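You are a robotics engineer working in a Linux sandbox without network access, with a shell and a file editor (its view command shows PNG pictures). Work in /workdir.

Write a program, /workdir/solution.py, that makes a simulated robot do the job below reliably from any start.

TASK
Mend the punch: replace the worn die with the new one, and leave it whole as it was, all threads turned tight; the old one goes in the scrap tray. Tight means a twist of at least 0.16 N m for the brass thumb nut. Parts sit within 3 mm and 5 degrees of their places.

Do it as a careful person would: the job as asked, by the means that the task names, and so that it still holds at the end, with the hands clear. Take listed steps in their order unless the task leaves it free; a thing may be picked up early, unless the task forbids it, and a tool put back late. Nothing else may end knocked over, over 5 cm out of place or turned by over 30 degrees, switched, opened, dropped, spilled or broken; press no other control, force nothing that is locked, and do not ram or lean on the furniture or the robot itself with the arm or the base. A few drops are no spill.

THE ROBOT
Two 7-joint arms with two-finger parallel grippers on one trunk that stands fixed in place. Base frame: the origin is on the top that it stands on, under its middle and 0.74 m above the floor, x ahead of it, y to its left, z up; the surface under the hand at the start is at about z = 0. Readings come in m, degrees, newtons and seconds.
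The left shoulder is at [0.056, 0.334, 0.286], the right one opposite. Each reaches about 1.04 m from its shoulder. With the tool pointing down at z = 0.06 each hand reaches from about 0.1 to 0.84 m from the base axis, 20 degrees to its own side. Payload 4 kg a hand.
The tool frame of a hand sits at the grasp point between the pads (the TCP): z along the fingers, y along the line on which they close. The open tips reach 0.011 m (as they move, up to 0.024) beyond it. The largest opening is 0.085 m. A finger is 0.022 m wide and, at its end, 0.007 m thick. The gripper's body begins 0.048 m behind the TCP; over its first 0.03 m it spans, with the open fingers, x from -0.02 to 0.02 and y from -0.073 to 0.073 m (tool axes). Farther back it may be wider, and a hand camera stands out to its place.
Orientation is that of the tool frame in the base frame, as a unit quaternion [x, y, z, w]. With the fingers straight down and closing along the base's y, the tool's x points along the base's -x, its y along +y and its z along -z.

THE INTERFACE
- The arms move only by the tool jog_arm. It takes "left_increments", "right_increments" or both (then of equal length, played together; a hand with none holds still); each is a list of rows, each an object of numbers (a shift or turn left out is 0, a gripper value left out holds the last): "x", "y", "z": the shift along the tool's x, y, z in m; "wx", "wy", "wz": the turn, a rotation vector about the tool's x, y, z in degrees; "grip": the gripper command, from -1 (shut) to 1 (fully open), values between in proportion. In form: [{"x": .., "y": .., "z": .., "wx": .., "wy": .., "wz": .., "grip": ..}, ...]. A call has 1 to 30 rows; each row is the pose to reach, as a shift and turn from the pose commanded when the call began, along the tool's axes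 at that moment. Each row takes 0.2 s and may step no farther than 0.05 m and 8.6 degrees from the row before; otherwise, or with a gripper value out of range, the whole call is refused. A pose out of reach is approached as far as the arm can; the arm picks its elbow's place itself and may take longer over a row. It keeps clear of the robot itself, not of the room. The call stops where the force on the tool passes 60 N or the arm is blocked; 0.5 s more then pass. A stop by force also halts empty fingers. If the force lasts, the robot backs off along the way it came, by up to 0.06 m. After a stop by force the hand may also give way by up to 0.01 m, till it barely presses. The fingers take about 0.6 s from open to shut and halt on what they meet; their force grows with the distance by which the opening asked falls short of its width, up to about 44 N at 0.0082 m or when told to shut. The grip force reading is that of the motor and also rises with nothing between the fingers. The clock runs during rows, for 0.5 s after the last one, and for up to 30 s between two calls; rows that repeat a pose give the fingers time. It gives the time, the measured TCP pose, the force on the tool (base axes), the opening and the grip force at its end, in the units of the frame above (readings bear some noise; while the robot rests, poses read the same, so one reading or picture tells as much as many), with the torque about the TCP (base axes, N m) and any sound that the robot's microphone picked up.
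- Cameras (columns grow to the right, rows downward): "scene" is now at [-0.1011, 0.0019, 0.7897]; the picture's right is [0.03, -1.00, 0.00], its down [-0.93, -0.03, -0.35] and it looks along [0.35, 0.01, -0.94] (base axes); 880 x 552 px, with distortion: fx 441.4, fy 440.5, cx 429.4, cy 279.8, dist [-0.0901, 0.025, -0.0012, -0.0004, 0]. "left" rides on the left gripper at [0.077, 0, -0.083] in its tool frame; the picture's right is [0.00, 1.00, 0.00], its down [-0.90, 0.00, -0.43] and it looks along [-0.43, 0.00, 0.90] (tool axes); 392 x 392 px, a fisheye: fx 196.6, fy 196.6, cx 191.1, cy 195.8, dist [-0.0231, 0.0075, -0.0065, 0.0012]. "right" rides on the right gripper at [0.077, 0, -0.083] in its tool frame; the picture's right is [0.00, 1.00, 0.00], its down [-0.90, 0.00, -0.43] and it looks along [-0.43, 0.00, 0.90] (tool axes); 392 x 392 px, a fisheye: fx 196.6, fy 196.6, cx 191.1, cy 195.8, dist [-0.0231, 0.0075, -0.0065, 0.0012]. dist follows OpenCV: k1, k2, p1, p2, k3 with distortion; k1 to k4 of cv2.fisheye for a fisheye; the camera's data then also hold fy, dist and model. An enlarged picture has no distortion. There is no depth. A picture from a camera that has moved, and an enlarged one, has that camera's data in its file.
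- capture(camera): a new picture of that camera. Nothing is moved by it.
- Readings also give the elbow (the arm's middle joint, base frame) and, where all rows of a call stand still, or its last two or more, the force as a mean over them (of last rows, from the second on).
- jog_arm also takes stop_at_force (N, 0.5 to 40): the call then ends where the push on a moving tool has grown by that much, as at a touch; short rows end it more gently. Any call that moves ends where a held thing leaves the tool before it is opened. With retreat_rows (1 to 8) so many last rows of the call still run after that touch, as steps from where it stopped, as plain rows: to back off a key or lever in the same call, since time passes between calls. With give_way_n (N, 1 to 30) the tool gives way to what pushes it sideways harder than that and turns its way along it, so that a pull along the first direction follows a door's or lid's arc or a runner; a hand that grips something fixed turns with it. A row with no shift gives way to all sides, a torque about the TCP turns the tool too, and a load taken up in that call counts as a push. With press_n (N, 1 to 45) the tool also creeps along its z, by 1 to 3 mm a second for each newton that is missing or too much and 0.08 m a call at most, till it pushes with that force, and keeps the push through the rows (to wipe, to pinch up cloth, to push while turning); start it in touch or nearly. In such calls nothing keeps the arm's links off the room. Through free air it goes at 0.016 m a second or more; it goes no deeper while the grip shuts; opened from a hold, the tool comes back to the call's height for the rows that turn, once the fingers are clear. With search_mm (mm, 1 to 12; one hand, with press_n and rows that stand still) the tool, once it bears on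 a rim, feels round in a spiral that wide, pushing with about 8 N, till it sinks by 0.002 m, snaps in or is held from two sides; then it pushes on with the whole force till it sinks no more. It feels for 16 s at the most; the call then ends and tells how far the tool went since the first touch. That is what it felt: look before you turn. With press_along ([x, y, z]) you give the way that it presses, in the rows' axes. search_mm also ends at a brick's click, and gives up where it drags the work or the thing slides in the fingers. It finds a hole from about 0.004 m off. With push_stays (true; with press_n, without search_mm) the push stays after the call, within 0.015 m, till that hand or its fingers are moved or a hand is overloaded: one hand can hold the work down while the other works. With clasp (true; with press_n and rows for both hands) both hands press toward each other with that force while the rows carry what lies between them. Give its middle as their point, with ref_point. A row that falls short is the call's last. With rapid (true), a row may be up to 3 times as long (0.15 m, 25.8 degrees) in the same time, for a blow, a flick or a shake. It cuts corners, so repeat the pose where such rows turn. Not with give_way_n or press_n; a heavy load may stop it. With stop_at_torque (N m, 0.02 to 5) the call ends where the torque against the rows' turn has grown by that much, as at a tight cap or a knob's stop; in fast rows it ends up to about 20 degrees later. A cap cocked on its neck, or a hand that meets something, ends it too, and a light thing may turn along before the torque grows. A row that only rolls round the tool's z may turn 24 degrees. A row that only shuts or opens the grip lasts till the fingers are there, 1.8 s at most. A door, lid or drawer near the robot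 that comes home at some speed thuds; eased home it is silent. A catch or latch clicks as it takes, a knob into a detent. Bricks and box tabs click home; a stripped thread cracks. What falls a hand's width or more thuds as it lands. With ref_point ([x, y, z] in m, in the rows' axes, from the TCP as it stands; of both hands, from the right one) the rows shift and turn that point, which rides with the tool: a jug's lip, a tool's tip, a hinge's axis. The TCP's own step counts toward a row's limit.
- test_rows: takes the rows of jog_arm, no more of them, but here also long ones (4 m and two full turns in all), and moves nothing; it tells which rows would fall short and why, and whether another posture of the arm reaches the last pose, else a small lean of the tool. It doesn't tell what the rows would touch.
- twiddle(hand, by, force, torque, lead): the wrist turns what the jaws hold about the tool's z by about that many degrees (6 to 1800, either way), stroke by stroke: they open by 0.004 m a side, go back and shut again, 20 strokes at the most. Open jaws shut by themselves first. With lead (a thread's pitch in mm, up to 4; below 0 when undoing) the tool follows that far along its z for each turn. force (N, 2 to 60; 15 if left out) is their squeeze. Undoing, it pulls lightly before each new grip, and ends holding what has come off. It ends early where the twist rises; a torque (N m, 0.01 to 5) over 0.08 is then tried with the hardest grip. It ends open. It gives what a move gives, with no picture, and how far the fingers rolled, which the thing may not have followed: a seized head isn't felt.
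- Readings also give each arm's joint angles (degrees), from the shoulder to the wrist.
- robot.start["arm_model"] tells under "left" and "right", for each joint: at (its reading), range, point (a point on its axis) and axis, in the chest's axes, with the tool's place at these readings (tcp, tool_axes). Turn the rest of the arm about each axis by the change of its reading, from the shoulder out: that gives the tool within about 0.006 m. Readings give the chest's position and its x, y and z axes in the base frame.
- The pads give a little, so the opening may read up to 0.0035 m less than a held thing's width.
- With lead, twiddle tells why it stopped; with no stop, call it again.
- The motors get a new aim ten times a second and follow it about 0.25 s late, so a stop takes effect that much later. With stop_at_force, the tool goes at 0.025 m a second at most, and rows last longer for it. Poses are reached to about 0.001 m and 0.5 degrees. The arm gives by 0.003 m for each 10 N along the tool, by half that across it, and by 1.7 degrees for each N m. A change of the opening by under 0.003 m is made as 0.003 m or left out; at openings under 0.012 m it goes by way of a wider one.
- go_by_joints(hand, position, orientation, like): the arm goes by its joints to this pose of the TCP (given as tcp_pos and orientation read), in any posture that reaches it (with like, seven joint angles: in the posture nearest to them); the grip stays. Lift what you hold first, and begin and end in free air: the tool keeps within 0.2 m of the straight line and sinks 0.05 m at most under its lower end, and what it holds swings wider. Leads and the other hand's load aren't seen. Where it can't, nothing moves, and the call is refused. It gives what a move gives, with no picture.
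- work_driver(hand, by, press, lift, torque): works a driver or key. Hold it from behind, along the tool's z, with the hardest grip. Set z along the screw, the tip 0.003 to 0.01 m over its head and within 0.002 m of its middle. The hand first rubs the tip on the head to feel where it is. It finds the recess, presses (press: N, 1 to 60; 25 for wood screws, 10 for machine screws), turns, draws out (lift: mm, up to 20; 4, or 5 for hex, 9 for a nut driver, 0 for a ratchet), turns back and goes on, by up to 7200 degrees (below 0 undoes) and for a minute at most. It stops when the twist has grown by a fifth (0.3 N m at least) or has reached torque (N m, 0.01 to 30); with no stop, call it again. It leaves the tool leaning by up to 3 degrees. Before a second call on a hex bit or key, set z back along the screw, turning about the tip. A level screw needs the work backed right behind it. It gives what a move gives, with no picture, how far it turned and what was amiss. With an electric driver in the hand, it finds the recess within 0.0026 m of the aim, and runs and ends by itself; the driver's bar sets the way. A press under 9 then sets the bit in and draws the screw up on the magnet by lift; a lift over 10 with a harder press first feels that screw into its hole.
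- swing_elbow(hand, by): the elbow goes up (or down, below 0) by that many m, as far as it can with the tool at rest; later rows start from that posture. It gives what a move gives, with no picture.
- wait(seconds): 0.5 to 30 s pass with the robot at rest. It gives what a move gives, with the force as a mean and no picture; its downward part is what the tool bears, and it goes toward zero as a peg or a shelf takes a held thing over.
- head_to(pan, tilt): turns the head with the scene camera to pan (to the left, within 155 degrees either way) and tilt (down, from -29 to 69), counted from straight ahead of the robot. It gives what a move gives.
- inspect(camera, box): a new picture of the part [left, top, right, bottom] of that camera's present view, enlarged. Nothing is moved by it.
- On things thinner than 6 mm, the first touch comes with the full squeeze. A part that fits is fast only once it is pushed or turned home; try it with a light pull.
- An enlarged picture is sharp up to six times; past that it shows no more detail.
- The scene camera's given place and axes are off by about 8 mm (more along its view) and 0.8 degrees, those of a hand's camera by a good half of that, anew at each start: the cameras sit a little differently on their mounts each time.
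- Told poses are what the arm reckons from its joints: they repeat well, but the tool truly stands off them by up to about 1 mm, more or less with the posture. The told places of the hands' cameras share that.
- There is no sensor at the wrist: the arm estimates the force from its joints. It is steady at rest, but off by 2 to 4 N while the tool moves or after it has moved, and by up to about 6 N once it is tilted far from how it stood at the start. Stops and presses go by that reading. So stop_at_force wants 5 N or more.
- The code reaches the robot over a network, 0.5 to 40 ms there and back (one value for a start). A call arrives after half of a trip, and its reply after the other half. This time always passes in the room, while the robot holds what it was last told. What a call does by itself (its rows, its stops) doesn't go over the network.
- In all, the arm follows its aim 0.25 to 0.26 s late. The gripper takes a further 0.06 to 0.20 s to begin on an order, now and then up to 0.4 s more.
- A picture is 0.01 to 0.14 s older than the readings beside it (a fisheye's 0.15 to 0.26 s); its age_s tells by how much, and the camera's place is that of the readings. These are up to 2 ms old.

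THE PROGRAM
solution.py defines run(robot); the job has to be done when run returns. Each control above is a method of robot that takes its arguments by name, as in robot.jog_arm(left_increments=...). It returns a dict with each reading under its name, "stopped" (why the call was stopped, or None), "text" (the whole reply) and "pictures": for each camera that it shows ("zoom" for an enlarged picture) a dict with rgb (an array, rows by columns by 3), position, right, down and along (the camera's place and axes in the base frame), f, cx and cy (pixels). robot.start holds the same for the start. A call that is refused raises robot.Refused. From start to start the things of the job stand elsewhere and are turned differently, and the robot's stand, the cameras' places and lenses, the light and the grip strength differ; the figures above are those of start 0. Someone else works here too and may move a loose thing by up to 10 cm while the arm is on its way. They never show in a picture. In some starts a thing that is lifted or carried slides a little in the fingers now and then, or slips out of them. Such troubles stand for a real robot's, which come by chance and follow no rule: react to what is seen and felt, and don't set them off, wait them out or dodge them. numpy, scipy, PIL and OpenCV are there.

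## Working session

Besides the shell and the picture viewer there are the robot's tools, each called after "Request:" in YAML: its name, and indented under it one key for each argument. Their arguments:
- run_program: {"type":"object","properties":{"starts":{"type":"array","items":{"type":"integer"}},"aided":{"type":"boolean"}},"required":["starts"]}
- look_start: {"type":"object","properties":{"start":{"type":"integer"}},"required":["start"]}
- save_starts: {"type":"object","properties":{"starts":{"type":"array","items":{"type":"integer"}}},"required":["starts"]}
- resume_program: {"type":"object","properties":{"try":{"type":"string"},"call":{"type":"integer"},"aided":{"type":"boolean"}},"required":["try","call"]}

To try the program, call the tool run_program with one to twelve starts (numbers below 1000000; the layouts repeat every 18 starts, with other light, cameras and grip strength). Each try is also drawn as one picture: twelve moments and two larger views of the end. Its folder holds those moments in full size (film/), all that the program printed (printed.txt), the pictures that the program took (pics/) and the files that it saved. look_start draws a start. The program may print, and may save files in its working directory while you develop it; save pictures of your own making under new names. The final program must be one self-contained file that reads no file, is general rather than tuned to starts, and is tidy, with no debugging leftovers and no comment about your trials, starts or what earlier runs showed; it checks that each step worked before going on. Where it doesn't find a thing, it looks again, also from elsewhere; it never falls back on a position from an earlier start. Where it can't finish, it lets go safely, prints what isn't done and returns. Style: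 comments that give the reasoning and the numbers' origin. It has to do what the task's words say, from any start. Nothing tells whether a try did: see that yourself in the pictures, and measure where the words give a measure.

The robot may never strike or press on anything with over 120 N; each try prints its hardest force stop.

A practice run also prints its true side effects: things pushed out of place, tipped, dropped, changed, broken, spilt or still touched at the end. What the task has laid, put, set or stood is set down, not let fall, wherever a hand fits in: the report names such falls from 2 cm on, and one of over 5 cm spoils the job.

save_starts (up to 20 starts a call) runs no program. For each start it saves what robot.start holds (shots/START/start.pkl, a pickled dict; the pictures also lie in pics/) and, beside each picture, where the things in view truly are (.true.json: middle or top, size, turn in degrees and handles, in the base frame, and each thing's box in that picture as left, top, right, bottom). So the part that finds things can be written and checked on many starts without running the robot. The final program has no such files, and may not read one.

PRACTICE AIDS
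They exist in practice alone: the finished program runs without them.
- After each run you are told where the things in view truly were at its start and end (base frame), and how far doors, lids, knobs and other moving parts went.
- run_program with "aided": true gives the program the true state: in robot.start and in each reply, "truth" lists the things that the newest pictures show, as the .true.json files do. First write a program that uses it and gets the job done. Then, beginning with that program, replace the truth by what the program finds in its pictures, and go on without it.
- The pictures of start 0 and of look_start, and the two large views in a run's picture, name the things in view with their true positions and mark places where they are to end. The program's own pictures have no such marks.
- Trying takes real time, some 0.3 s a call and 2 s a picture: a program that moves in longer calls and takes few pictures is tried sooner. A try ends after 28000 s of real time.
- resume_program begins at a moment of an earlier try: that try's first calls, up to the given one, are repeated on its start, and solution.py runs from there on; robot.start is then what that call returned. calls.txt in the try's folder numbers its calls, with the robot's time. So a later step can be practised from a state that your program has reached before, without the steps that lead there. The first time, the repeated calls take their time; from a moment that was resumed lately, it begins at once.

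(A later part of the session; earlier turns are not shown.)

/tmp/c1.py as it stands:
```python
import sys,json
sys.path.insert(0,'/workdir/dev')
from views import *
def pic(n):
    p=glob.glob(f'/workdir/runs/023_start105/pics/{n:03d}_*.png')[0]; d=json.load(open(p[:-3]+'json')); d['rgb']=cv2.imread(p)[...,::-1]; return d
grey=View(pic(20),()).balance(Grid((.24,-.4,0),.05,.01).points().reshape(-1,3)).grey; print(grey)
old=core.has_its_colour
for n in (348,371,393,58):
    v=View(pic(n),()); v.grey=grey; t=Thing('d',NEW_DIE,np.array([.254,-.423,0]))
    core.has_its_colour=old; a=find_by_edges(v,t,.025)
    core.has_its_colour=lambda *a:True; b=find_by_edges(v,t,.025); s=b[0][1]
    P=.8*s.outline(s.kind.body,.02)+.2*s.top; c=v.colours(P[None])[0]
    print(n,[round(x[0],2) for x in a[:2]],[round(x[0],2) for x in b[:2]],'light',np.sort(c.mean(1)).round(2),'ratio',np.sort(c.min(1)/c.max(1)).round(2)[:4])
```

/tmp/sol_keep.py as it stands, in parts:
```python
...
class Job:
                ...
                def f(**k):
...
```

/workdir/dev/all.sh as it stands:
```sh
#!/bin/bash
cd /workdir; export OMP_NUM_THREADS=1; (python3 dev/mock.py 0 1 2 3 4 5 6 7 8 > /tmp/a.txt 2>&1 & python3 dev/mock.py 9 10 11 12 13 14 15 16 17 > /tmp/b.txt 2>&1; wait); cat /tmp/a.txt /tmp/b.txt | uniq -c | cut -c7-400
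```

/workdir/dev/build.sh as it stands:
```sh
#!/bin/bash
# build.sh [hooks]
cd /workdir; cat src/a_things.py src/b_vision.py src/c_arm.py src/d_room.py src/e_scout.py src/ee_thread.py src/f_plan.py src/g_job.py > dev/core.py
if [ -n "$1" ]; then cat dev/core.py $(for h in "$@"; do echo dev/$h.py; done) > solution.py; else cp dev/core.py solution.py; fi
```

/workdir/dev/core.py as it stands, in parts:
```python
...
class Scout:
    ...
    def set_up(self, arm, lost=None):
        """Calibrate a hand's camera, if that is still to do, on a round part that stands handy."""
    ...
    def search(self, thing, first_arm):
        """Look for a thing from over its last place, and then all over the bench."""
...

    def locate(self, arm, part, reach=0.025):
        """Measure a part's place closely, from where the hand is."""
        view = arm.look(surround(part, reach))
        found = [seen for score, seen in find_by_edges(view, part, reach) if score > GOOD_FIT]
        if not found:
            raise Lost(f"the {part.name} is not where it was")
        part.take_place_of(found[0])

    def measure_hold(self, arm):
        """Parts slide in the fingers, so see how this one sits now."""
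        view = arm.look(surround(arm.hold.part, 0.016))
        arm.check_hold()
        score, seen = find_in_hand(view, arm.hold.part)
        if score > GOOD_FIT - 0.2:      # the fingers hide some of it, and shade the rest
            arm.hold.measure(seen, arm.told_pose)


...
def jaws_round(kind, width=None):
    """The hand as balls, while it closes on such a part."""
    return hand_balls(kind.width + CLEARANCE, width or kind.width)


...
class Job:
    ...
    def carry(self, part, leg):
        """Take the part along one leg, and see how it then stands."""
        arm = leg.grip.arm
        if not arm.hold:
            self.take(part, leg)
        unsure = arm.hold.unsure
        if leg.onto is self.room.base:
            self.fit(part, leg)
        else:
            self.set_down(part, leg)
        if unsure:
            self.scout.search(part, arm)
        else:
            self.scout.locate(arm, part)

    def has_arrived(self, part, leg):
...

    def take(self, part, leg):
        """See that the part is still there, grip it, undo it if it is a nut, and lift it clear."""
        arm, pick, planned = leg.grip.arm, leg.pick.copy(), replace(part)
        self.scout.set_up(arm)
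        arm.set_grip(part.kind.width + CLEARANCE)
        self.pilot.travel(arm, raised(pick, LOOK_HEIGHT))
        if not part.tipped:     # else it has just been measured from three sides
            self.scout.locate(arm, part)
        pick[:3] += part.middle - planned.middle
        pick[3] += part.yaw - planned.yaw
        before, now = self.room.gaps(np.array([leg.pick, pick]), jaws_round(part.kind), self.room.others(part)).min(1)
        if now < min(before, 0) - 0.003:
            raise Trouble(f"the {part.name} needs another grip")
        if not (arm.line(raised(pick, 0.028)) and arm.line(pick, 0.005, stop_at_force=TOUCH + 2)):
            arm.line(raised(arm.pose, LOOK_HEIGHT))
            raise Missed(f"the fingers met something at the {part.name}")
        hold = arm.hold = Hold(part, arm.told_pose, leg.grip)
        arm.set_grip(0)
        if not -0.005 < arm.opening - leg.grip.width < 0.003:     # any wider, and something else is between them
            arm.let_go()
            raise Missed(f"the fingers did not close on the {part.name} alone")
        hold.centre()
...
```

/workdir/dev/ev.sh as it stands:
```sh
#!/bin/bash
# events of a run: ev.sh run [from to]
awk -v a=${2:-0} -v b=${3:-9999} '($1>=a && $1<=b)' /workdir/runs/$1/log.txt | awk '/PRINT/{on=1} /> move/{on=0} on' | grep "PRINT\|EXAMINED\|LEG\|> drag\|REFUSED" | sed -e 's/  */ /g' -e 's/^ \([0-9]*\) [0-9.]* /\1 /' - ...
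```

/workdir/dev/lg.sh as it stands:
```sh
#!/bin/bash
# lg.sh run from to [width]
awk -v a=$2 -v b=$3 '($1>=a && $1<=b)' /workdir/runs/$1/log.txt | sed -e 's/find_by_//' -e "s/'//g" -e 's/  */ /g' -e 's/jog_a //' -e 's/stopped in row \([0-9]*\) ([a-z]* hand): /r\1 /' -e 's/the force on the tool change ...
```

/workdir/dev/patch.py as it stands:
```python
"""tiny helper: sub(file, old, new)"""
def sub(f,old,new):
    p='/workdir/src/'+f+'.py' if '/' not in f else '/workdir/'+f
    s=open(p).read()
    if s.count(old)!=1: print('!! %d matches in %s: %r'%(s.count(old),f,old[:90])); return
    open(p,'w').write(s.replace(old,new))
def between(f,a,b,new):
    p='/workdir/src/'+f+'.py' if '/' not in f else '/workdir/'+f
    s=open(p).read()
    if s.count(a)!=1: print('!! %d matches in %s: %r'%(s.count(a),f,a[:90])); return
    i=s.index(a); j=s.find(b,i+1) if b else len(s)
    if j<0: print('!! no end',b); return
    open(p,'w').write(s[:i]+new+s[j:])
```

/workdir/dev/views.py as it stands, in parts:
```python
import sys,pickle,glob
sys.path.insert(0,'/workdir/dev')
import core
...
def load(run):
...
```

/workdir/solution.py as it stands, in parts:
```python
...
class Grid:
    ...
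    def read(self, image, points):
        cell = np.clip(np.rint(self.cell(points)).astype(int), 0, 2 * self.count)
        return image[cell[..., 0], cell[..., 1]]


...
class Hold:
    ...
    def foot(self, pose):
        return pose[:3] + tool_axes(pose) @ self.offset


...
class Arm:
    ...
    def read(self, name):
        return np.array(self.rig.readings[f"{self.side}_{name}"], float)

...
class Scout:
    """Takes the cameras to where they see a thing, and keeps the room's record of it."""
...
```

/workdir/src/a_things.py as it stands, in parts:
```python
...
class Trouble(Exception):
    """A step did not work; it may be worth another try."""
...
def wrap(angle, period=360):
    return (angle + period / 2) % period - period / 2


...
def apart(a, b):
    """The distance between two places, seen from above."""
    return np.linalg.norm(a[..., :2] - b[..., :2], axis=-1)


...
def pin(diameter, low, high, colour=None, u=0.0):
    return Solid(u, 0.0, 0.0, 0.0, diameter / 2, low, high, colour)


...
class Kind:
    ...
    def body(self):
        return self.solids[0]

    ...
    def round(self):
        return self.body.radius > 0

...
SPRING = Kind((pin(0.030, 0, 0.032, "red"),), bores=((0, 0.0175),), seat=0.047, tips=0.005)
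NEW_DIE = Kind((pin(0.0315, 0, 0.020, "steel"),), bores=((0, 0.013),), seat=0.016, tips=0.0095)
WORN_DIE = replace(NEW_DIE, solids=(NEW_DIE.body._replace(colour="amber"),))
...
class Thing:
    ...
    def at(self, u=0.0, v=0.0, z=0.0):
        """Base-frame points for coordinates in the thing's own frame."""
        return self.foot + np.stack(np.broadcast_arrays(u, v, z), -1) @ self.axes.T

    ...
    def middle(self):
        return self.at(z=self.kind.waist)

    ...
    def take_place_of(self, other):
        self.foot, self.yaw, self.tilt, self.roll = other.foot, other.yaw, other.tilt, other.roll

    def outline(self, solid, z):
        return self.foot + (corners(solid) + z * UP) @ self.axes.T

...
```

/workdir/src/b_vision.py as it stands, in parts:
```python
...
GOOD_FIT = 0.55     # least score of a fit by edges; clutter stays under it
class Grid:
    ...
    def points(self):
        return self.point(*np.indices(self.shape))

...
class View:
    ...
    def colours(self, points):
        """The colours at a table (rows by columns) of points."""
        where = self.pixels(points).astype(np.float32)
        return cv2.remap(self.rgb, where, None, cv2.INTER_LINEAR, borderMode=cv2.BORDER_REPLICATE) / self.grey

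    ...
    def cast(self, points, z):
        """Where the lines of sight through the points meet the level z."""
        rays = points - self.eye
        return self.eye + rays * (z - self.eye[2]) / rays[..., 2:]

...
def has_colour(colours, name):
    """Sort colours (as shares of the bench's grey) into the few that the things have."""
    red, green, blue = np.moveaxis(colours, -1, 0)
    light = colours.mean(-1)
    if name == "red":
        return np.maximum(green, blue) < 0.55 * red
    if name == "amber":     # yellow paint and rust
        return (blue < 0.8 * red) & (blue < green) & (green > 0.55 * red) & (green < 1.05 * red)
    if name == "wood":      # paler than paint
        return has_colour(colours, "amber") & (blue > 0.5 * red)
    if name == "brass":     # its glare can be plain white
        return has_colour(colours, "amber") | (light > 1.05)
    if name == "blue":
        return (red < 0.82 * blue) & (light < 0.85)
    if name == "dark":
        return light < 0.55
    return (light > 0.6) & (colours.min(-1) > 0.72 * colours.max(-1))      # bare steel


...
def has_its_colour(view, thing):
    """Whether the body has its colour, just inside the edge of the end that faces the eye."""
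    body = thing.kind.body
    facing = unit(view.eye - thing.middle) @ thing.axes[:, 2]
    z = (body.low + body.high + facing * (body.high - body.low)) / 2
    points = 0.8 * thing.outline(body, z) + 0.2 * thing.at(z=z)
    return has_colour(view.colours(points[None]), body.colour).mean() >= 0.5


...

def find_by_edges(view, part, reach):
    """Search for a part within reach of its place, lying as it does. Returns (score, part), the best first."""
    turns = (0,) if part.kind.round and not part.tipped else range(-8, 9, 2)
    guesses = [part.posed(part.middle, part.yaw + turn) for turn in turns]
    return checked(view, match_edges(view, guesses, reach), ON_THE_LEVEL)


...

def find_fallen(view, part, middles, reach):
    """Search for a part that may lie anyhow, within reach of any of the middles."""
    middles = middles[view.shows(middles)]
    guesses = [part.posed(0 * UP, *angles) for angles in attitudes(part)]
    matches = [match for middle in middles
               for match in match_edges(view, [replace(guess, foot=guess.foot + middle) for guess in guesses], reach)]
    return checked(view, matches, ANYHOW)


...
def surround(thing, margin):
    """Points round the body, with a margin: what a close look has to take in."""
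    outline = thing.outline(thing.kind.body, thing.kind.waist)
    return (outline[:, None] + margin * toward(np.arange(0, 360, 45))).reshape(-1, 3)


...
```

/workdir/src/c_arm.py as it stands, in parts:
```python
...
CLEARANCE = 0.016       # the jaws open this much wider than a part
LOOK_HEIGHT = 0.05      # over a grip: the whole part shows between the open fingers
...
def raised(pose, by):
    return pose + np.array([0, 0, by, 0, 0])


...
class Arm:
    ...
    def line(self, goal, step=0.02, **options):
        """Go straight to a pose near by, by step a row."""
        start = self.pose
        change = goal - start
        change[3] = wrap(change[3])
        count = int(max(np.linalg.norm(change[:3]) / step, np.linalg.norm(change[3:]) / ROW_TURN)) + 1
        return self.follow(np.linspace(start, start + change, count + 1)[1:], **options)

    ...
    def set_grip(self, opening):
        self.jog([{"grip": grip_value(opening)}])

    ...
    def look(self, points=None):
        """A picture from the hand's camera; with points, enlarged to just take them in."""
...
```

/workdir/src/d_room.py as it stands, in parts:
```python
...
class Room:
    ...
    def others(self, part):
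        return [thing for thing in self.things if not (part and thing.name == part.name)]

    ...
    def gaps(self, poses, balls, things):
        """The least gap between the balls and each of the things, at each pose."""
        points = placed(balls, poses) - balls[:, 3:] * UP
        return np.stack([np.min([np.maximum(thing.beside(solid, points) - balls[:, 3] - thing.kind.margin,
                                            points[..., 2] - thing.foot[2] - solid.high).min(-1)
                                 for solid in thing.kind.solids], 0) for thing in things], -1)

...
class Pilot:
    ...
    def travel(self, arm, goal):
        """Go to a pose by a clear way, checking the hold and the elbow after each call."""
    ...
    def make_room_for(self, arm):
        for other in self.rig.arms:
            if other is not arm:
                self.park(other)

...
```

```bash
cd /workdir && export OMP_NUM_THREADS=1 && python3 - <<'E'
import sys; sys.path.insert(0,'dev')
from patch import *
A,B,C,D,E,T,F,G='a_things b_vision c_arm d_room e_scout ee_thread f_plan g_job'.split()
sub(A,'pin(0.0315, 0, 0.020, "steel")','pin(0.0315, 0, 0.020, "polished")')
sub(B,'''    return (light > 0.6) & (colours.min(-1) > 0.72 * colours.max(-1))      # bare steel
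''','''    grey = colours.min(-1) > 0.72 * colours.max(-1)
    if name == "polished":  # it mirrors what is over it, so from near by it may be dark
        return grey & ~has_colour(colours, "blue")
    return grey & (light > 0.6)     # bare steel
''')
between(E,'    def locate(self, arm, part, reach=0.025):','    def measure_hold','''    def locate(self, arm, part, reach=0.025):
        """Measure a part's place closely, from where the hand is. Returns whether it was seen."""
        view = arm.look(surround(part, reach))
        found = [seen for score, seen in find_by_edges(view, part, reach) if score > GOOD_FIT]
        if found:
            part.take_place_of(found[0])
        return bool(found)

''')
sub(G,'''        if unsure:
            self.scout.search(part, arm)
        else:
            self.scout.locate(arm, part)
''','''        if unsure or not self.scout.locate(arm, part):
            self.scout.search(part, arm)
''')
between(G,'    def take(self, part, leg):','        if not (arm.line(raised(pick, 0.028))','''    def approach(self, part, leg):
        """Bring the open hand over a part and see that it is still there. Returns the pose to grip it in."""
        arm, pick, planned = leg.grip.arm, leg.pick.copy(), replace(part)
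        self.scout.set_up(arm)
        arm.set_grip(part.kind.width + CLEARANCE)
        self.pilot.travel(arm, raised(pick, LOOK_HEIGHT))
        # One that has fallen over has just been measured from three sides.
        if not part.tipped and not self.scout.locate(arm, part):
            self.scout.search(part, arm)
            if part.tipped or apart(part.middle, planned.middle) > 0.01:
                raise Trouble(f"the {part.name} is not where it was")
            self.pilot.make_room_for(arm)       # it was only hard to see from over there
            self.pilot.travel(arm, raised(pick, LOOK_HEIGHT))
        pick[:3] += part.middle - planned.middle
        pick[3] += 0 if part.kind.round else wrap(part.yaw - planned.yaw)
        before, now = self.room.gaps(np.array([leg.pick, pick]), jaws_round(part.kind), self.room.others(part)).min(1)
        if now < min(before, 0) - 0.003 or abs(pick[3] - leg.pick[3]) > 15:
            raise Trouble(f"the {part.name} needs another grip")
        return pick

    def take(self, part, leg):
        """Grip a part, undo it if it is a nut, and lift it clear."""
        arm, planned = leg.grip.arm, replace(part)
        pick = self.approach(part, leg)
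''')
E
dev/build.sh
cat > /tmp/c3.py <<'E'
import sys
sys.path.insert(0,'/workdir/dev')
from views import *
OLD=replace(NEW_DIE,solids=(NEW_DIE.body._replace(colour='steel'),))
runs=sorted(glob.glob('/workdir/runs/02[02]_*/views.pkl'))[int(sys.argv[1])::2]; n=0
for p in runs:
    k=0
    for r in load(p.split('/')[-2]):
        if r['kind']=='NEW_DIE' and (r['f']=='find_fallen' and r['args'][1]>.03 or r['f']=='find_by_edges' and r['args'][0]>.1) and k<5:
            k+=1; n+=1; f=getattr(core,r['f']); t=r['thing']
            a=[(s,x) for s,x in f(r['view'],replace(t,kind=OLD),*r['args']) if s>.45]; b=[(s,x) for s,x in f(r['view'],t,*r['args']) if s>.45]
            c=lambda x:r['view'].cast(x.middle,0)
            new=[(round(float(s),2),x.middle.round(2).tolist()) for s,x in b if all(apart(c(x),c(y))>.012 for _,y in a)]
            gone=[(round(float(s),2),x.middle.round(2).tolist()) for s,x in a if all(apart(c(x),c(y))>.012 for _,y in b)]
            if new or gone: print(r['run'],r['n'],r['f'],'best %.2f'%(a[0][0] if a else 0),'new',new[:2],'gone',gone[:2],flush=True)
print(n,'views')
E
(timeout 550 python3 /tmp/c3.py 0 > /tmp/o0 & timeout 550 python3 /tmp/c3.py 1 > /tmp/o1; wait); cat /tmp/o0 /tmp/o1
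```

```text
020_start54 8 find_by_edges best 0.83 new [(0.5, [0.35, 0.05, 0.01]), (0.49, [0.34, 0.01, 0.01])] gone []
020_start54 31 find_fallen best 0.88 new [(0.61, [0.16, -0.13, 0.02]), (0.57, [0.16, -0.16, -0.0])] gone []
020_start54 361 find_fallen best 0.84 new [(0.57, [0.17, -0.12, 0.05]), (0.51, [0.18, 0.03, 0.02])] gone [(0.53, [0.11, 0.02, 0.04])]
020_start54 402 find_fallen best 0.58 new [] gone [(0.54, [0.16, 0.07, 0.12])]
020_start54 434 find_fallen best 0.80 new [(0.56, [0.18, 0.02, 0.01]), (0.49, [0.16, 0.21, 0.03])] gone [(0.48, [0.09, 0.06, 0.08]), (0.48, [0.1, 0.05, 0.06])]
020_start56 8 find_by_edges best 0.85 new [(0.5, [0.36, -0.18, 0.01])] gone []
020_start56 31 find_fallen best 0.95 new [] gone [(0.54, [0.17, 0.03, 0.02]), (0.52, [0.19, 0.04, 0.01])]
020_start58 7 find_by_edges best 0.88 new [(0.52, [0.37, 0.13, 0.01]), (0.47, [0.38, 0.08, 0.01])] gone []
020_start58 30 find_fallen best 0.93 new [(0.66, [0.1, 0.1, 0.08]), (0.59, [0.09, 0.11, 0.06])] gone [(0.57, [0.16, 0.03, 0.02]), (0.56, [0.15, 0.09, 0.15])]
020_start58 349 find_fallen best 0.95 new [(0.59, [0.13, 0.04, 0.05]), (0.53, [0.11, 0.11, 0.02])] gone []
020_start62 8 find_by_edges best 0.81 new [(0.46, [0.54, -0.37, 0.01])] gone []
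020_start62 31 find_fallen best 0.97 new [(0.6, [0.13, 0.13, 0.01]), (0.5, [0.16, 0.11, 0.05])] gone [(0.64, [0.17, 0.04, 0.03])]
020_start62 100 find_fallen best 0.94 new [] gone [(0.55, [0.14, 0.01, 0.01])]
020_start66 9 find_by_edges best 0.84 new [(0.48, [0.44, -0.08, 0.01])] gone []
020_start66 32 find_fallen best 0.93 new [(0.76, [0.16, 0.07, 0.08]), (0.75, [0.16, 0.07, 0.08])] gone [(0.75, [0.16, 0.17, 0.02]), (0.74, [0.16, 0.17, 0.03])]
020_start68 7 find_by_edges best 0.91 new [(0.53, [0.36, -0.05, 0.01])] gone []
020_start68 30 find_fallen best 0.94 new [(0.54, [0.18, 0.05, 0.07])] gone [(0.51, [0.15, 0.09, 0.05])]
022_start72 9 find_by_edges best 0.81 new [(0.53, [0.34, 0.01, 0.01]), (0.49, [0.34, 0.05, 0.01])] gone []
022_start72 32 find_fallen best 0.87 new [(0.53, [0.15, -0.16, 0.02])] gone [(0.74, [0.1, -0.01, 0.11]), (0.67, [0.11, 0.03, 0.03])]
022_start72 531 find_fallen best 0.87 new [(0.55, [0.35, -0.24, 0.01])] gone []
022_start75 6 find_by_edges best 0.86 new [(0.46, [0.33, -0.34, 0.01])] gone []
022_start75 30 find_fallen best 0.89 new [(0.5, [0.14, -0.25, 0.01])] gone [(0.6, [0.15, -0.11, 0.1]), (0.57, [0.14, -0.11, 0.12])]
022_start75 379 find_fallen best 0.92 new [(0.6, [0.19, 0.02, 0.09]), (0.58, [0.16, -0.07, 0.01])] gone [(0.77, [0.17, -0.02, 0.04]), (0.71, [0.17, -0.02, 0.05])]
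022_start75 394 find_fallen best 0.88 new [(0.64, [0.33, -0.28, 0.01])] gone [(0.51, [0.11, -0.35, 0.01])]
022_start75 417 find_fallen best 0.92 new [(0.59, [-0.11, -0.0, 0.05]), (0.59, [-0.11, -0.0, 0.04])] gone [(0.54, [0.11, -0.09, 0.07]), (0.51, [0.13, -0.03, 0.06])]
022_start78 30 find_fallen best 0.90 new [(0.72, [0.13, 0.11, 0.06]), (0.65, [0.14, 0.12, 0.07])] gone [(0.69, [0.16, 0.19, 0.03]), (0.67, [0.38, 0.15, 0.01])]
022_start80 31 find_fallen best 0.94 new [(0.63, [0.13, 0.13, 0.02]), (0.51, [0.14, 0.13, 0.01])] gone [(0.55, [0.17, 0.05, 0.02])]
022_start83 30 find_fallen best 0.92 new [(0.61, [0.22, 0.13, 0.09]), (0.52, [0.2, 0.12, 0.1])] gone [(0.52, [0.17, 0.09, 0.14])]
022_start87 30 find_fallen best 0.89 new [(0.54, [0.21, -0.26, 0.11]), (0.51, [0.21, -0.27, 0.13])] gone [(0.57, [0.4, -0.28, 0.01]), (0.51, [0.22, -0.32, 0.11])]
022_start87 737 find_fallen best 0.96 new [(0.48, [0.21, -0.16, 0.01])] gone [(0.52, [0.15, -0.2, 0.01]), (0.51, [0.15, -0.19, 0.04])]
022_start87 755 find_fallen best 0.90 new [] gone [(0.51, [0.15, -0.2, 0.03]), (0.51, [0.19, -0.23, 0.09])]
37 views
020_start55 7 find_by_edges best 0.84 new [(0.52, [0.4, -0.13, 0.01]), (0.49, [0.49, -0.51, 0.01])] gone []
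020_start55 30 find_fallen best 0.92 new [(0.78, [0.18, -0.0, 0.07]), (0.69, [0.18, 0.0, 0.05])] gone [(0.56, [0.12, -0.1, 0.03])]
020_start57 31 find_fallen best 0.91 new [(0.59, [0.13, -0.26, 0.03]), (0.58, [0.13, -0.26, 0.02])] gone [(0.63, [0.14, -0.11, 0.12]), (0.59, [0.15, -0.11, 0.1])]
020_start57 443 find_fallen best 0.94 new [(0.52, [0.38, -0.24, 0.01]), (0.5, [0.33, -0.3, 0.01])] gone [(0.68, [0.17, -0.01, 0.02]), (0.53, [0.17, -0.1, 0.1])]
020_start57 471 find_fallen best 0.84 new [(0.55, [0.4, -0.19, 0.01]), (0.53, [0.39, 0.02, 0.02])] gone [(0.7, [0.17, -0.02, 0.02]), (0.51, [0.2, -0.1, 0.06])]
020_start59 26 find_fallen best 0.87 new [(0.69, [0.18, -0.26, 0.06]), (0.66, [0.18, -0.25, 0.07])] gone [(0.66, [0.23, -0.19, 0.12]), (0.58, [0.2, -0.17, 0.03])]
020_start63 7 find_by_edges best 0.91 new [(0.5, [0.21, 0.11, 0.01])] gone []
020_start63 208 find_fallen best 0.86 new [(0.63, [0.42, -0.16, 0.03]), (0.62, [0.41, -0.16, 0.05])] gone [(0.52, [0.23, 0.02, 0.08]), (0.51, [0.23, 0.02, 0.09])]
020_start63 223 find_fallen best 0.68 new [(0.58, [0.52, 0.06, 0.02]), (0.53, [0.42, 0.03, 0.01])] gone [(0.53, [0.4, -0.05, 0.0])]
020_start63 228 find_fallen best 0.76 new [(0.55, [0.16, 0.06, 0.08]), (0.48, [0.23, 0.04, 0.06])] gone [(0.49, [0.15, 0.02, 0.01]), (0.46, [0.13, 0.01, 0.11])]
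020_start67 8 find_by_edges best 0.88 new [(0.56, [0.4, -0.02, 0.01]), (0.52, [0.5, -0.37, 0.01])] gone []
020_start67 447 find_fallen best 0.91 new [(0.55, [0.18, 0.02, 0.02]), (0.55, [0.18, 0.02, 0.02])] gone [(0.48, [0.15, 0.03, 0.04]), (0.47, [0.17, -0.0, 0.05])]
020_start71 30 find_fallen best 0.94 new [(0.7, [0.23, -0.18, 0.05]), (0.69, [0.22, -0.17, 0.07])] gone [(0.59, [0.19, -0.14, 0.14])]
022_start74 7 find_by_edges best 0.84 new [(0.5, [0.36, -0.19, 0.01])] gone []
022_start74 29 find_fallen best 0.89 new [(0.67, [0.17, 0.1, 0.08]), (0.62, [0.17, 0.1, 0.09])] gone [(0.6, [0.12, -0.0, 0.09]), (0.59, [0.12, 0.0, 0.08])]
022_start74 377 find_fallen best 0.90 new [(0.72, [0.16, 0.03, 0.01]), (0.59, [0.23, -0.14, 0.01])] gone [(0.48, [0.12, 0.01, 0.01]), (0.48, [0.17, -0.01, 0.08])]
022_start74 426 find_fallen best 0.91 new [(0.68, [0.16, 0.08, 0.04]), (0.48, [0.15, 0.02, 0.07])] gone [(0.53, [0.18, 0.04, 0.12])]
022_start77 5 find_by_edges best 0.87 new [(0.52, [0.25, -0.28, 0.01])] gone []
022_start77 26 find_fallen best 0.98 new [(0.72, [0.18, -0.25, 0.08]), (0.7, [0.18, -0.25, 0.06])] gone [(0.54, [0.23, -0.25, 0.15]), (0.53, [0.17, -0.23, 0.1])]
022_start77 239 find_fallen best 0.97 new [(0.52, [0.2, -0.24, 0.06]), (0.51, [0.39, -0.08, 0.01])] gone [(0.48, [0.2, -0.17, 0.04]), (0.45, [0.19, -0.16, 0.01])]
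022_start79 6 find_by_edges best 0.86 new [(0.51, [0.39, -0.05, 0.01]), (0.51, [0.55, -0.34, 0.01])] gone []
022_start79 28 find_fallen best 0.94 new [] gone [(0.63, [0.16, 0.14, 0.09]), (0.57, [0.14, -0.01, -0.01])]
022_start82 30 find_fallen best 0.90 new [(0.54, [0.14, 0.02, 0.12]), (0.49, [0.18, 0.03, 0.06])] gone [(0.63, [0.12, 0.02, 0.09]), (0.53, [0.12, 0.03, 0.05])]
022_start85 10 find_by_edges best 0.88 new [(0.48, [0.39, 0.03, 0.01]), (0.48, [0.39, -0.02, 0.01])] gone []
022_start85 238 find_fallen best 0.83 new [] gone [(0.53, [0.18, 0.05, 0.01])]
36 views
```

```bash
cd /workdir && export OMP_NUM_THREADS=1 && python3 - <<'E'
import sys; sys.path.insert(0,'dev')
from patch import *
A,B,C,D,E,T,F,G='a_things b_vision c_arm d_room e_scout ee_thread f_plan g_job'.split()
sub(A,'pin(0.0315, 0, 0.020, "polished")','pin(0.0315, 0, 0.020, "steel")')
sub(B,'''    grey = colours.min(-1) > 0.72 * colours.max(-1)
    if name == "polished":  # it mirrors what is over it, so from near by it may be dark
        return grey & ~has_colour(colours, "blue")
    return grey & (light > 0.6)     # bare steel
''','''    return (light > 0.6) & (colours.min(-1) > 0.72 * colours.max(-1))      # bare steel
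''')
sub(B,'''    points = 0.8 * thing.outline(body, z) + 0.2 * thing.at(z=z)
    return has_colour(view.colours(points[None]), body.colour).mean() >= 0.5
''','''    colours = view.colours(0.8 * thing.outline(body, z)[None] + 0.2 * thing.at(z=z))
    share = has_colour(colours, body.colour).mean()
    if thing.kind is NEW_DIE:       # it is polished, and may mirror something dark on most of its face
        share += 0.4 * has_colour(colours, "dark").mean()
    return share >= 0.5
''')
E
dev/build.sh; python3 /tmp/c1.py | cut -c1-100; sed -i 's/steps=/steps=/' dev/hooks.py; dev/all.sh | cut -c1-40,150-260 | head -22; dev/build.sh hooks
```

```text
[235.3098 234.8575 211.3271]
348 [np.float64(0.66), np.float64(0.43)] [np.float64(0.66), np.float64(0.43)] light [0.23 0.26 0.31 
371 [np.float64(0.6), np.float64(0.36)] [np.float64(0.6), np.float64(0.47)] light [0.23 0.28 0.32 0.
393 [np.float64(0.6), np.float64(0.37)] [np.float64(0.6), np.float64(0.43)] light [0.27 0.29 0.34 0.
58 [np.float64(0.6), np.float64(0.31)] [np.float64(0.6), np.float64(0.31)] light [0.34 0.36 0.41 0.4
1 0  nut r0(0.26,0.19)  nut r0(-0.14,0.0r-17(0.42,0.17)* | sim 785 calls 379 pics 50 cpu 28
1 1  nut r0(0.01,0.12)  nut r0(-0.11,0.1 r-17(0.14,0.10)* | sim 772 calls 377 pics 50 cpu 29
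1 2  nut r0(0.15,0.07)  nut r0(-0.16,0.0m 764 calls 366 pics 48 cpu 26
1 3  nut r0(-0.13,0.12)  nut r0(-0.18,-0die r-17(0.06,0.11)* | sim 776 calls 378 pics 50 cpu 28
1 4  nut r0(0.12,0.12)  nut r0(-0.13,0.1 749 calls 363 pics 48 cpu 27
1 5  nut l0(0.10,0.13)  nut l0(-0.12,0.1im 732 calls 360 pics 48 cpu 26
1 6  nut r0(0.14,0.11)  nut r0(-0.17,0.0 755 calls 363 pics 48 cpu 27
1 7  nut r0(0.14,0.09)  nut r0(-0.07,0.1im 767 calls 367 pics 48 cpu 27
1 8  nut r0(0.16,0.13)  nut r0(-0.13,0.0 751 calls 364 pics 48 cpu 28
1 9  nut r0(0.06,0.13)  nut r0(-0.07,0.15 calls 364 pics 48 cpu 27
1 10  nut r0(0.16,0.06)  nut r0(-0.13,0.is not where it was; trying again
1   die r0(0.29,0.06) | sim 772 calls 36
1 11  nut r0(0.15,0.07)  nut r0(-0.18,-0 sim 750 calls 363 pics 48 cpu 26
1 12  nut r0(0.06,0.13)  nut r0(-0.19,-0sim 757 calls 365 pics 48 cpu 28
1 13  nut r0(0.26,0.14)  nut r0(-0.13,0. is not where it was; trying again
1   die r0(0.15,0.05)  die r-24(0.41,0.1
1 14  nut r0(-0.13,0.12)  nut r0(-0.04,0 772 calls 380 pics 48 cpu 27
1 15  nut l0(-0.18,-0.02)  nut l0(-0.29,die l10(0.27,-0.08)>30  die l17(-0.28,0.30)* | sim 810 calls 406 pics 56 cpu 30
1 16  nut r0(0.09,0.13)  nut r0(-0.15,0.52 calls 363 pics 48 cpu 28
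1 17  nut l0(0.15,0.12)  nut l0(-0.15,0. sim 733 calls 362 pics 48 cpu 26
```

```bash
cd /workdir && python3 - <<'E'
import json
P=[json.load(open(f'runs/023_start{s}/pics/000_scene.json'))['f'] for s in (105,109)]; print(P)
open('dev/blind.py','w').write(f'''

def _stage(P, S):
    """practice only: let close looks fail, to exercise the second look"""
    locate = Scout.locate
    st = {{}}

    def l(self, arm, part):
        scene = self.rig.robot.start['pictures']['scene']
        rng = st.setdefault('rng', np.random.default_rng(int(np.asarray(scene['rgb'], int).sum())))
        if min(abs(scene['f'] - f) for f in {P}) > 0.06 and rng.random() < 0.3:
            print('BLIND', part.name, part.foot.round(3))
            return False
        return locate(self, arm, part)
    Scout.locate = l
''')
E
rm -rf /tmp/src_v6; cp -r src /tmp/src_v6; dev/build.sh hooks blind; python3 -c "import ast;ast.parse(open('solution.py').read())"
```

```text
[442.1, 481.9]
```

Request:
run_program:
  starts: [105,109,90,93,95,97,98,99]
  aided: true

```text
start 105: the program ran to its end; ended at 1158 s after 581 calls; force stops 0; side effects: none; picture: runs/024_start105/film.png
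truly, at the start (base frame, m): new die middle [0.254, -0.423, 0.01], turned -47.0 degrees; yellow stripper plate middle [0.199, -0.26, 0.042], turned -78.0 degrees; red urethane spring middle [0.187, -0.204, 0.063], turned -78.0 degrees; red urethane spring middle [0.211, -0.317, 0.063], turned -78.0 degrees; punch holder plate middle [0.199, -0.26, 0.082], turned -78.0 degrees; brass thumb nut middle [0.187, -0.204, 0.104], turned -78.0 degrees; brass thumb nut middle [0.211, -0.317, 0.104], turned -78.0 degrees; scrap tray top [0.166, -0.559, 0.005], turned 17.0 degrees; leaflet middle [0.421, -0.234, 0.133], turned -88.0 degrees
truly, at the end (base frame, m): yellow stripper plate middle [0.199, -0.261, 0.042], turned -78.0 degrees; red urethane spring middle [0.187, -0.204, 0.063], turned -83.0 degrees; red urethane spring middle [0.211, -0.318, 0.063], turned -81.0 degrees; punch holder plate middle [0.198, -0.261, 0.082], turned -78.0 degrees; brass thumb nut middle [0.187, -0.204, 0.104], turned 95.0 degrees; brass thumb nut middle [0.211, -0.317, 0.104], turned 100.0 degrees; worn die middle [0.165, -0.564, 0.015], turned 114.0 degrees; red scrap tray middle [0.166, -0.559, 0.016], turned 17.0 degrees
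END sim 1158 calls 525 cpu 62

start 109: the program ran to its end; ended at 1185 s after 617 calls; force stops 0; side effects: die nut0 on the floor; picture: runs/024_start109/film.png
truly, at the start (base frame, m): new die middle [0.025, -0.155, 0.01], turned -45.0 degrees; yellow stripper plate middle [0.156, -0.022, 0.042], turned -91.0 degrees; red urethane spring middle [0.158, 0.036, 0.063], turned -91.0 degrees; red urethane spring middle [0.155, -0.08, 0.063], turned -91.0 degrees; punch holder plate middle [0.156, -0.022, 0.082], turned -91.0 degrees; brass thumb nut middle [0.158, 0.036, 0.104], turned -91.0 degrees; brass thumb nut middle [0.155, -0.08, 0.104], turned -91.0 degrees; scrap tray top [0.21, -0.313, 0.005], turned -91.0 degrees; leaflet middle [0.459, 0.035, 0.133], turned -98.0 degrees; ear defenders middle [0.465, -0.569, 0.041], turned -81.0 degrees; red scrap tray middle [0.21, -0.313, 0.016], turned -91.0 degrees
truly, at the end (base frame, m): new die middle [0.025, -0.155, 0.01], turned -45.0 degrees; yellow stripper plate middle [0.156, -0.022, 0.042], turned -91.0 degrees; punch holder plate middle [0.156, -0.022, 0.082], turned -91.0 degrees; brass thumb nut middle [0.273, -0.018, 0.009], turned -48.0 degrees; scrap tray top [0.21, -0.313, 0.005], turned -91.0 degrees; ear defenders middle [0.465, -0.569, 0.041], turned -81.0 degrees
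495: Stopped: the left nut could not be moved.
END sim 1185 calls 495 cpu 261

start 90: the program ran to its end; ended at 1204 s after 537 calls; force stops 0; side effects: none; picture: runs/024_start90/film.png
truly, at the start (base frame, m): new die middle [0.045, -0.131, 0.01], turned -87.0 degrees; yellow stripper plate middle [0.143, 0.107, 0.042], turned -88.0 degrees; red urethane spring middle [0.141, 0.165, 0.063], turned -88.0 degrees; punch holder plate middle [0.143, 0.107, 0.082], turned -88.0 degrees; brass thumb nut middle [0.141, 0.165, 0.104], turned -88.0 degrees; brass thumb nut middle [0.145, 0.049, 0.104], turned -88.0 degrees; scrap tray top [0.214, -0.18, 0.005], turned -88.0 degrees; leaflet middle [0.397, 0.177, 0.133], turned -94.0 degrees; red scrap tray middle [0.214, -0.18, 0.016], turned -88.0 degrees
truly, at the end (base frame, m): new die middle [0.143, 0.108, 0.026], turned -70.0 degrees; yellow stripper plate middle [0.143, 0.108, 0.042], turned -88.0 degrees; red urethane spring middle [0.14, 0.165, 0.063], turned -71.0 degrees; punch holder plate middle [0.143, 0.108, 0.082], turned -88.0 degrees; brass thumb nut middle [0.141, 0.165, 0.104], turned 85.0 degrees; brass thumb nut middle [0.145, 0.049, 0.104], turned 84.0 degrees; worn die middle [0.208, -0.184, 0.015], turned -149.0 degrees; scrap tray top [0.214, -0.18, 0.005], turned -88.0 degrees
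END sim 1204 calls 479 cpu 187

start 93: the program ran to its end; ended at 1397 s after 600 calls; force stops 0; side effects: none; picture: runs/024_start93/film.png
truly, at the start (base frame, m): new die middle [0.004, -0.149, 0.01], turned -6.0 degrees; yellow stripper plate middle [0.172, -0.016, 0.042], turned -100.0 degrees; red urethane spring middle [0.182, 0.041, 0.063], turned -100.0 degrees; red urethane spring middle [0.162, -0.073, 0.063], turned -100.0 degrees; punch holder plate middle [0.172, -0.016, 0.082], turned -100.0 degrees; brass thumb nut middle [0.182, 0.041, 0.104], turned -100.0 degrees; brass thumb nut middle [0.162, -0.073, 0.104], turned -100.0 degrees; scrap tray top [0.18, -0.312, 0.005], turned -100.0 degrees; leaflet middle [0.42, -0.169, 0.133], turned -110.0 degrees; ear defenders middle [0.391, -0.604, 0.041], turned -90.0 degrees; red scrap tray middle [0.18, -0.312, 0.016], turned -100.0 degrees
truly, at the end (base frame, m): new die middle [0.172, -0.016, 0.026], turned -136.0 degrees; yellow stripper plate middle [0.172, -0.016, 0.042], turned -100.0 degrees; punch holder plate middle [0.172, -0.016, 0.082], turned -100.0 degrees; brass thumb nut middle [0.182, 0.041, 0.104], turned -97.0 degrees; brass thumb nut middle [0.162, -0.073, 0.104], turned -97.0 degrees; worn die middle [0.181, -0.278, 0.015], turned -96.0 degrees; scrap tray top [0.18, -0.312, 0.005], turned -100.0 degrees; ear defenders middle [0.391, -0.604, 0.041], turned -90.0 degrees
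END sim 1397 calls 524 cpu 322

start 95: the program ran to its end; ended at 1242 s after 575 calls; force stops 0; side effects: none; picture: runs/024_start95/film.png
truly, at the start (base frame, m): new die middle [0.298, -0.218, 0.01], turned -49.0 degrees; yellow stripper plate middle [0.199, -0.247, 0.042], turned -59.0 degrees; red urethane spring middle [0.169, -0.197, 0.063], turned -59.0 degrees; red urethane spring middle [0.229, -0.297, 0.063], turned -59.0 degrees; punch holder plate middle [0.199, -0.247, 0.082], turned -59.0 degrees; brass thumb nut middle [0.169, -0.197, 0.104], turned -59.0 degrees; brass thumb nut middle [0.229, -0.297, 0.104], turned -59.0 degrees; scrap tray top [0.4, -0.465, 0.005], turned -59.0 degrees; leaflet middle [0.473, -0.108, 0.133], turned -53.0 degrees; red scrap tray middle [0.4, -0.465, 0.016], turned -59.0 degrees
truly, at the end (base frame, m): yellow stripper plate middle [0.199, -0.247, 0.042], turned -59.0 degrees; red urethane spring middle [0.168, -0.198, 0.063], turned -59.0 degrees; red urethane spring middle [0.228, -0.297, 0.063], turned -58.0 degrees; punch holder plate middle [0.198, -0.247, 0.082], turned -59.0 degrees; brass thumb nut middle [0.169, -0.197, 0.104], turned 116.0 degrees; brass thumb nut middle [0.229, -0.297, 0.104], turned -56.0 degrees; worn die middle [0.384, -0.442, 0.015], turned 43.0 degrees; scrap tray top [0.399, -0.465, 0.005], turned -59.0 degrees; leaflet middle [0.473, -0.108, 0.133], turned -53.0 degrees; safety goggles middle [0.223, 0.374, 0.037], turned -74.0 degrees
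END sim 1242 calls 505 cpu 221

start 97: the program ran to its end; ended at 1205 s after 561 calls; force stops 0; side effects: none; picture: runs/024_start97/film.png
truly, at the start (base frame, m): new die middle [0.213, 0.085, 0.01], turned 53.0 degrees; yellow stripper plate middle [0.123, 0.089, 0.042], turned -80.0 degrees; red urethane spring middle [0.113, 0.146, 0.063], turned -80.0 degrees; punch holder plate middle [0.123, 0.089, 0.082], turned -80.0 degrees; brass thumb nut middle [0.113, 0.146, 0.104], turned -80.0 degrees; brass thumb nut middle [0.133, 0.032, 0.104], turned -80.0 degrees; scrap tray top [0.231, -0.187, 0.005], turned -80.0 degrees; leaflet middle [0.424, 0.084, 0.133], turned -92.0 degrees; red scrap tray middle [0.231, -0.187, 0.016], turned -80.0 degrees
truly, at the end (base frame, m): new die middle [0.123, 0.089, 0.026], turned 123.0 degrees; yellow stripper plate middle [0.123, 0.089, 0.042], turned -80.0 degrees; red urethane spring middle [0.113, 0.146, 0.063], turned -71.0 degrees; punch holder plate middle [0.123, 0.089, 0.082], turned -81.0 degrees; brass thumb nut middle [0.113, 0.146, 0.104], turned -80.0 degrees; brass thumb nut middle [0.133, 0.032, 0.104], turned 97.0 degrees; worn die middle [0.231, -0.185, 0.015], turned -128.0 degrees; scrap tray top [0.231, -0.187, 0.005], turned -80.0 degrees; safety goggles middle [0.371, 0.659, 0.037], turned -95.0 degrees
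END sim 1205 calls 494 cpu 166

start 98: the program ran to its end; ended at 1344 s after 639 calls; force stops 0; side effects: none; picture: runs/024_start98/film.png
truly, at the start (base frame, m): new die middle [0.259, 0.018, 0.01], turned -8.0 degrees; yellow stripper plate middle [0.17, 0.096, 0.042], turned -87.0 degrees; punch holder plate middle [0.17, 0.096, 0.082], turned -87.0 degrees; brass thumb nut middle [0.168, 0.153, 0.104], turned -87.0 degrees; brass thumb nut middle [0.173, 0.038, 0.104], turned -87.0 degrees; scrap tray top [0.245, -0.191, 0.005], turned -87.0 degrees; leaflet middle [0.46, 0.107, 0.133], turned -76.0 degrees; red scrap tray middle [0.245, -0.191, 0.016], turned -87.0 degrees
truly, at the end (base frame, m): new die middle [0.17, 0.095, 0.026], turned 55.0 degrees; yellow stripper plate middle [0.17, 0.096, 0.042], turned -87.0 degrees; punch holder plate middle [0.17, 0.096, 0.082], turned -87.0 degrees; brass thumb nut middle [0.168, 0.153, 0.104], turned 67.0 degrees; brass thumb nut middle [0.173, 0.038, 0.104], turned 70.0 degrees; worn die middle [0.248, -0.192, 0.015], turned -148.0 degrees; scrap tray top [0.245, -0.191, 0.005], turned -87.0 degrees
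END sim 1344 calls 562 cpu 249

start 99: the program ran to its end; ended at 1105 s after 490 calls; force stops 0; side effects: none; picture: runs/024_start99/film.png
truly, at the start (base frame, m): new die middle [0.267, -0.028, 0.01], turned 15.0 degrees; yellow stripper plate middle [0.174, 0.097, 0.042], turned -84.0 degrees; punch holder plate middle [0.174, 0.097, 0.082], turned -84.0 degrees; brass thumb nut middle [0.168, 0.155, 0.104], turned -84.0 degrees; brass thumb nut middle [0.181, 0.04, 0.104], turned -84.0 degrees; scrap tray top [0.266, -0.184, 0.005], turned -84.0 degrees; leaflet middle [0.466, 0.148, 0.133], turned -82.0 degrees; red scrap tray middle [0.266, -0.184, 0.016], turned -84.0 degrees
truly, at the end (base frame, m): new die middle [0.174, 0.098, 0.026], turned -9.0 degrees; yellow stripper plate middle [0.174, 0.097, 0.042], turned -83.0 degrees; punch holder plate middle [0.174, 0.098, 0.082], turned -84.0 degrees; brass thumb nut middle [0.168, 0.155, 0.104], turned 85.0 degrees; brass thumb nut middle [0.181, 0.04, 0.104], turned 87.0 degrees; worn die middle [0.268, -0.19, 0.015], turned -138.0 degrees; scrap tray top [0.266, -0.184, 0.005], turned -84.0 degrees; safety goggles middle [0.454, 0.652, 0.037], turned -99.0 degrees
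END sim 1105 calls 443 cpu 159
```

```bash
cd /workdir; for s in 105 109 90 93 95 97 98 99; do echo "== $s blind $(grep -c BLIND runs/024_start$s/log.txt) slips $(grep -c 'left the tool' runs/024_start$s/log.txt)"; grep PRINT runs/024_start$s/log.txt | grep -v BLIND | sed -e 's/  */ /g' -e 's/^ \([0-9]*\) [0-9.]* /\1 /' -e 's/PRINT //; s/; trying again//' | cut -c1-60 | tr '\n' ';' | cut -c1-420; echo; done; n=$(grep -m1 PRINT runs/024_start109/log.txt | awk '{print $1}'); dev/lg.sh 024_start109 $((n-3)) $((n+4)) 300 | grep -v "> "; dev/ev.sh 024_start109 | grep "EX \[" | head -8; grep -i -h "sound\|heard" runs/02[24]_*/log.txt | grep -o -i "\(sound\|heard\).*" | sed 's/[0-9.]\+/N/g' | cut -c1-90 | sort | uniq -c | sort -rn | head
```

```text
== 105 blind 0 slips 1
238 the worn die is not in the fingers;267 the worn die is not where it was;420 the left nut does not go home;

== 109 blind 0 slips 1
121 the left nut is not in the fingers;477 there is no way to carry the left nut;479 there is no way to carry the left nut;479 no hand gets at the left nut;481 there is no way to carry the left nut;481 no hand gets at the left nut;483 there is no way to carry the left nut;483 no hand gets at the left nut;485 there is no way to carry the left nut;485 no hand gets at the left nut;487 there is no way to carry the left n

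== 90 blind 9 slips 0

== 93 blind 9 slips 0

== 95 blind 11 slips 1
213 the worn die is not in the fingers;238 the tray is not where it was;

== 97 blind 10 slips 0
333 the fingers did not close on the right spring alone;

== 98 blind 11 slips 0
426 the fingers did not close on the left nut alone;

== 99 blind 6 slips 0

 118 315.2 . r 12 p [0.1575 0.0356 0.1307] y165.1 l0.1 w0.0296 F [0.3 0.5 1.5] Tz0.07 J40,33,-50,113,33,49,57 
 119 316.3 . r 3 p [0.1573 0.0359 0.1367] y164.8 l0.1 w0.0296 F [-0.3 0.7 0.4] Tz-0.21 J40,32,-50,113,32,50,58 
 120 317.5 . r 3 p [0.1571 0.0354 0.1537] y164.8 l0.1 w0.0296 F [-0.7 0.4 0.5] Tz0.13 J38,30,-52,111,30,53,60 
 121 319.5 . r 21 p [0.1527 0.1148 0.083 ] y139.3 l-0.1 w0.0000 F [0.2 0.4 1.6] Tz0.02 J54,42,-37,101,32,48,32 STOP r8 the held thing left the tool heard: thud 
 121 319.5 ! Lost in set_down: the left nut is not in the fingers
 121 319.5 PRINT the left nut is not in the fingers; trying again
 122 320.7 . r 1 p [0.1527 0.1147 0.0831] y139.3 l-0.1 w0.0456 F [0.4 0.5 1.2] Tz0.01 J54,42,-37,101,33,48,32 heard: thud, thud 
 123 321.6 . r 2 p [0.1527 0.1149 0.1138] y139.3 l-0.0 w0.0460 F [ 0.9 0.6 -0.2] Tz-0.02 J53,39,-39,100,30,52,34 heard: thud 
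 125 326.4 . r 8 p [0.2039 0.0533 0.2193] y129.9 l0.0 w0.0456 F [0.2 0.5 0.9] Tz0.22 J38,25,-44,100,19,63,42 
151 EX [0.165 0.046 0.093] ypr -7 5 71 s0.51 [-107 65] top 92 tilt 71/0
171 EX [0.132 0.040 0.068] ypr -91 1 113 s0.55 [-140 58] top 67 tilt 113/0
301 EX [0.260 0.300 0.020] ypr -2 -5 94 s0.55 [-12 320] top 18 tilt 94/0
      9 heard: thud 
      1 heard: thud, thud 
```

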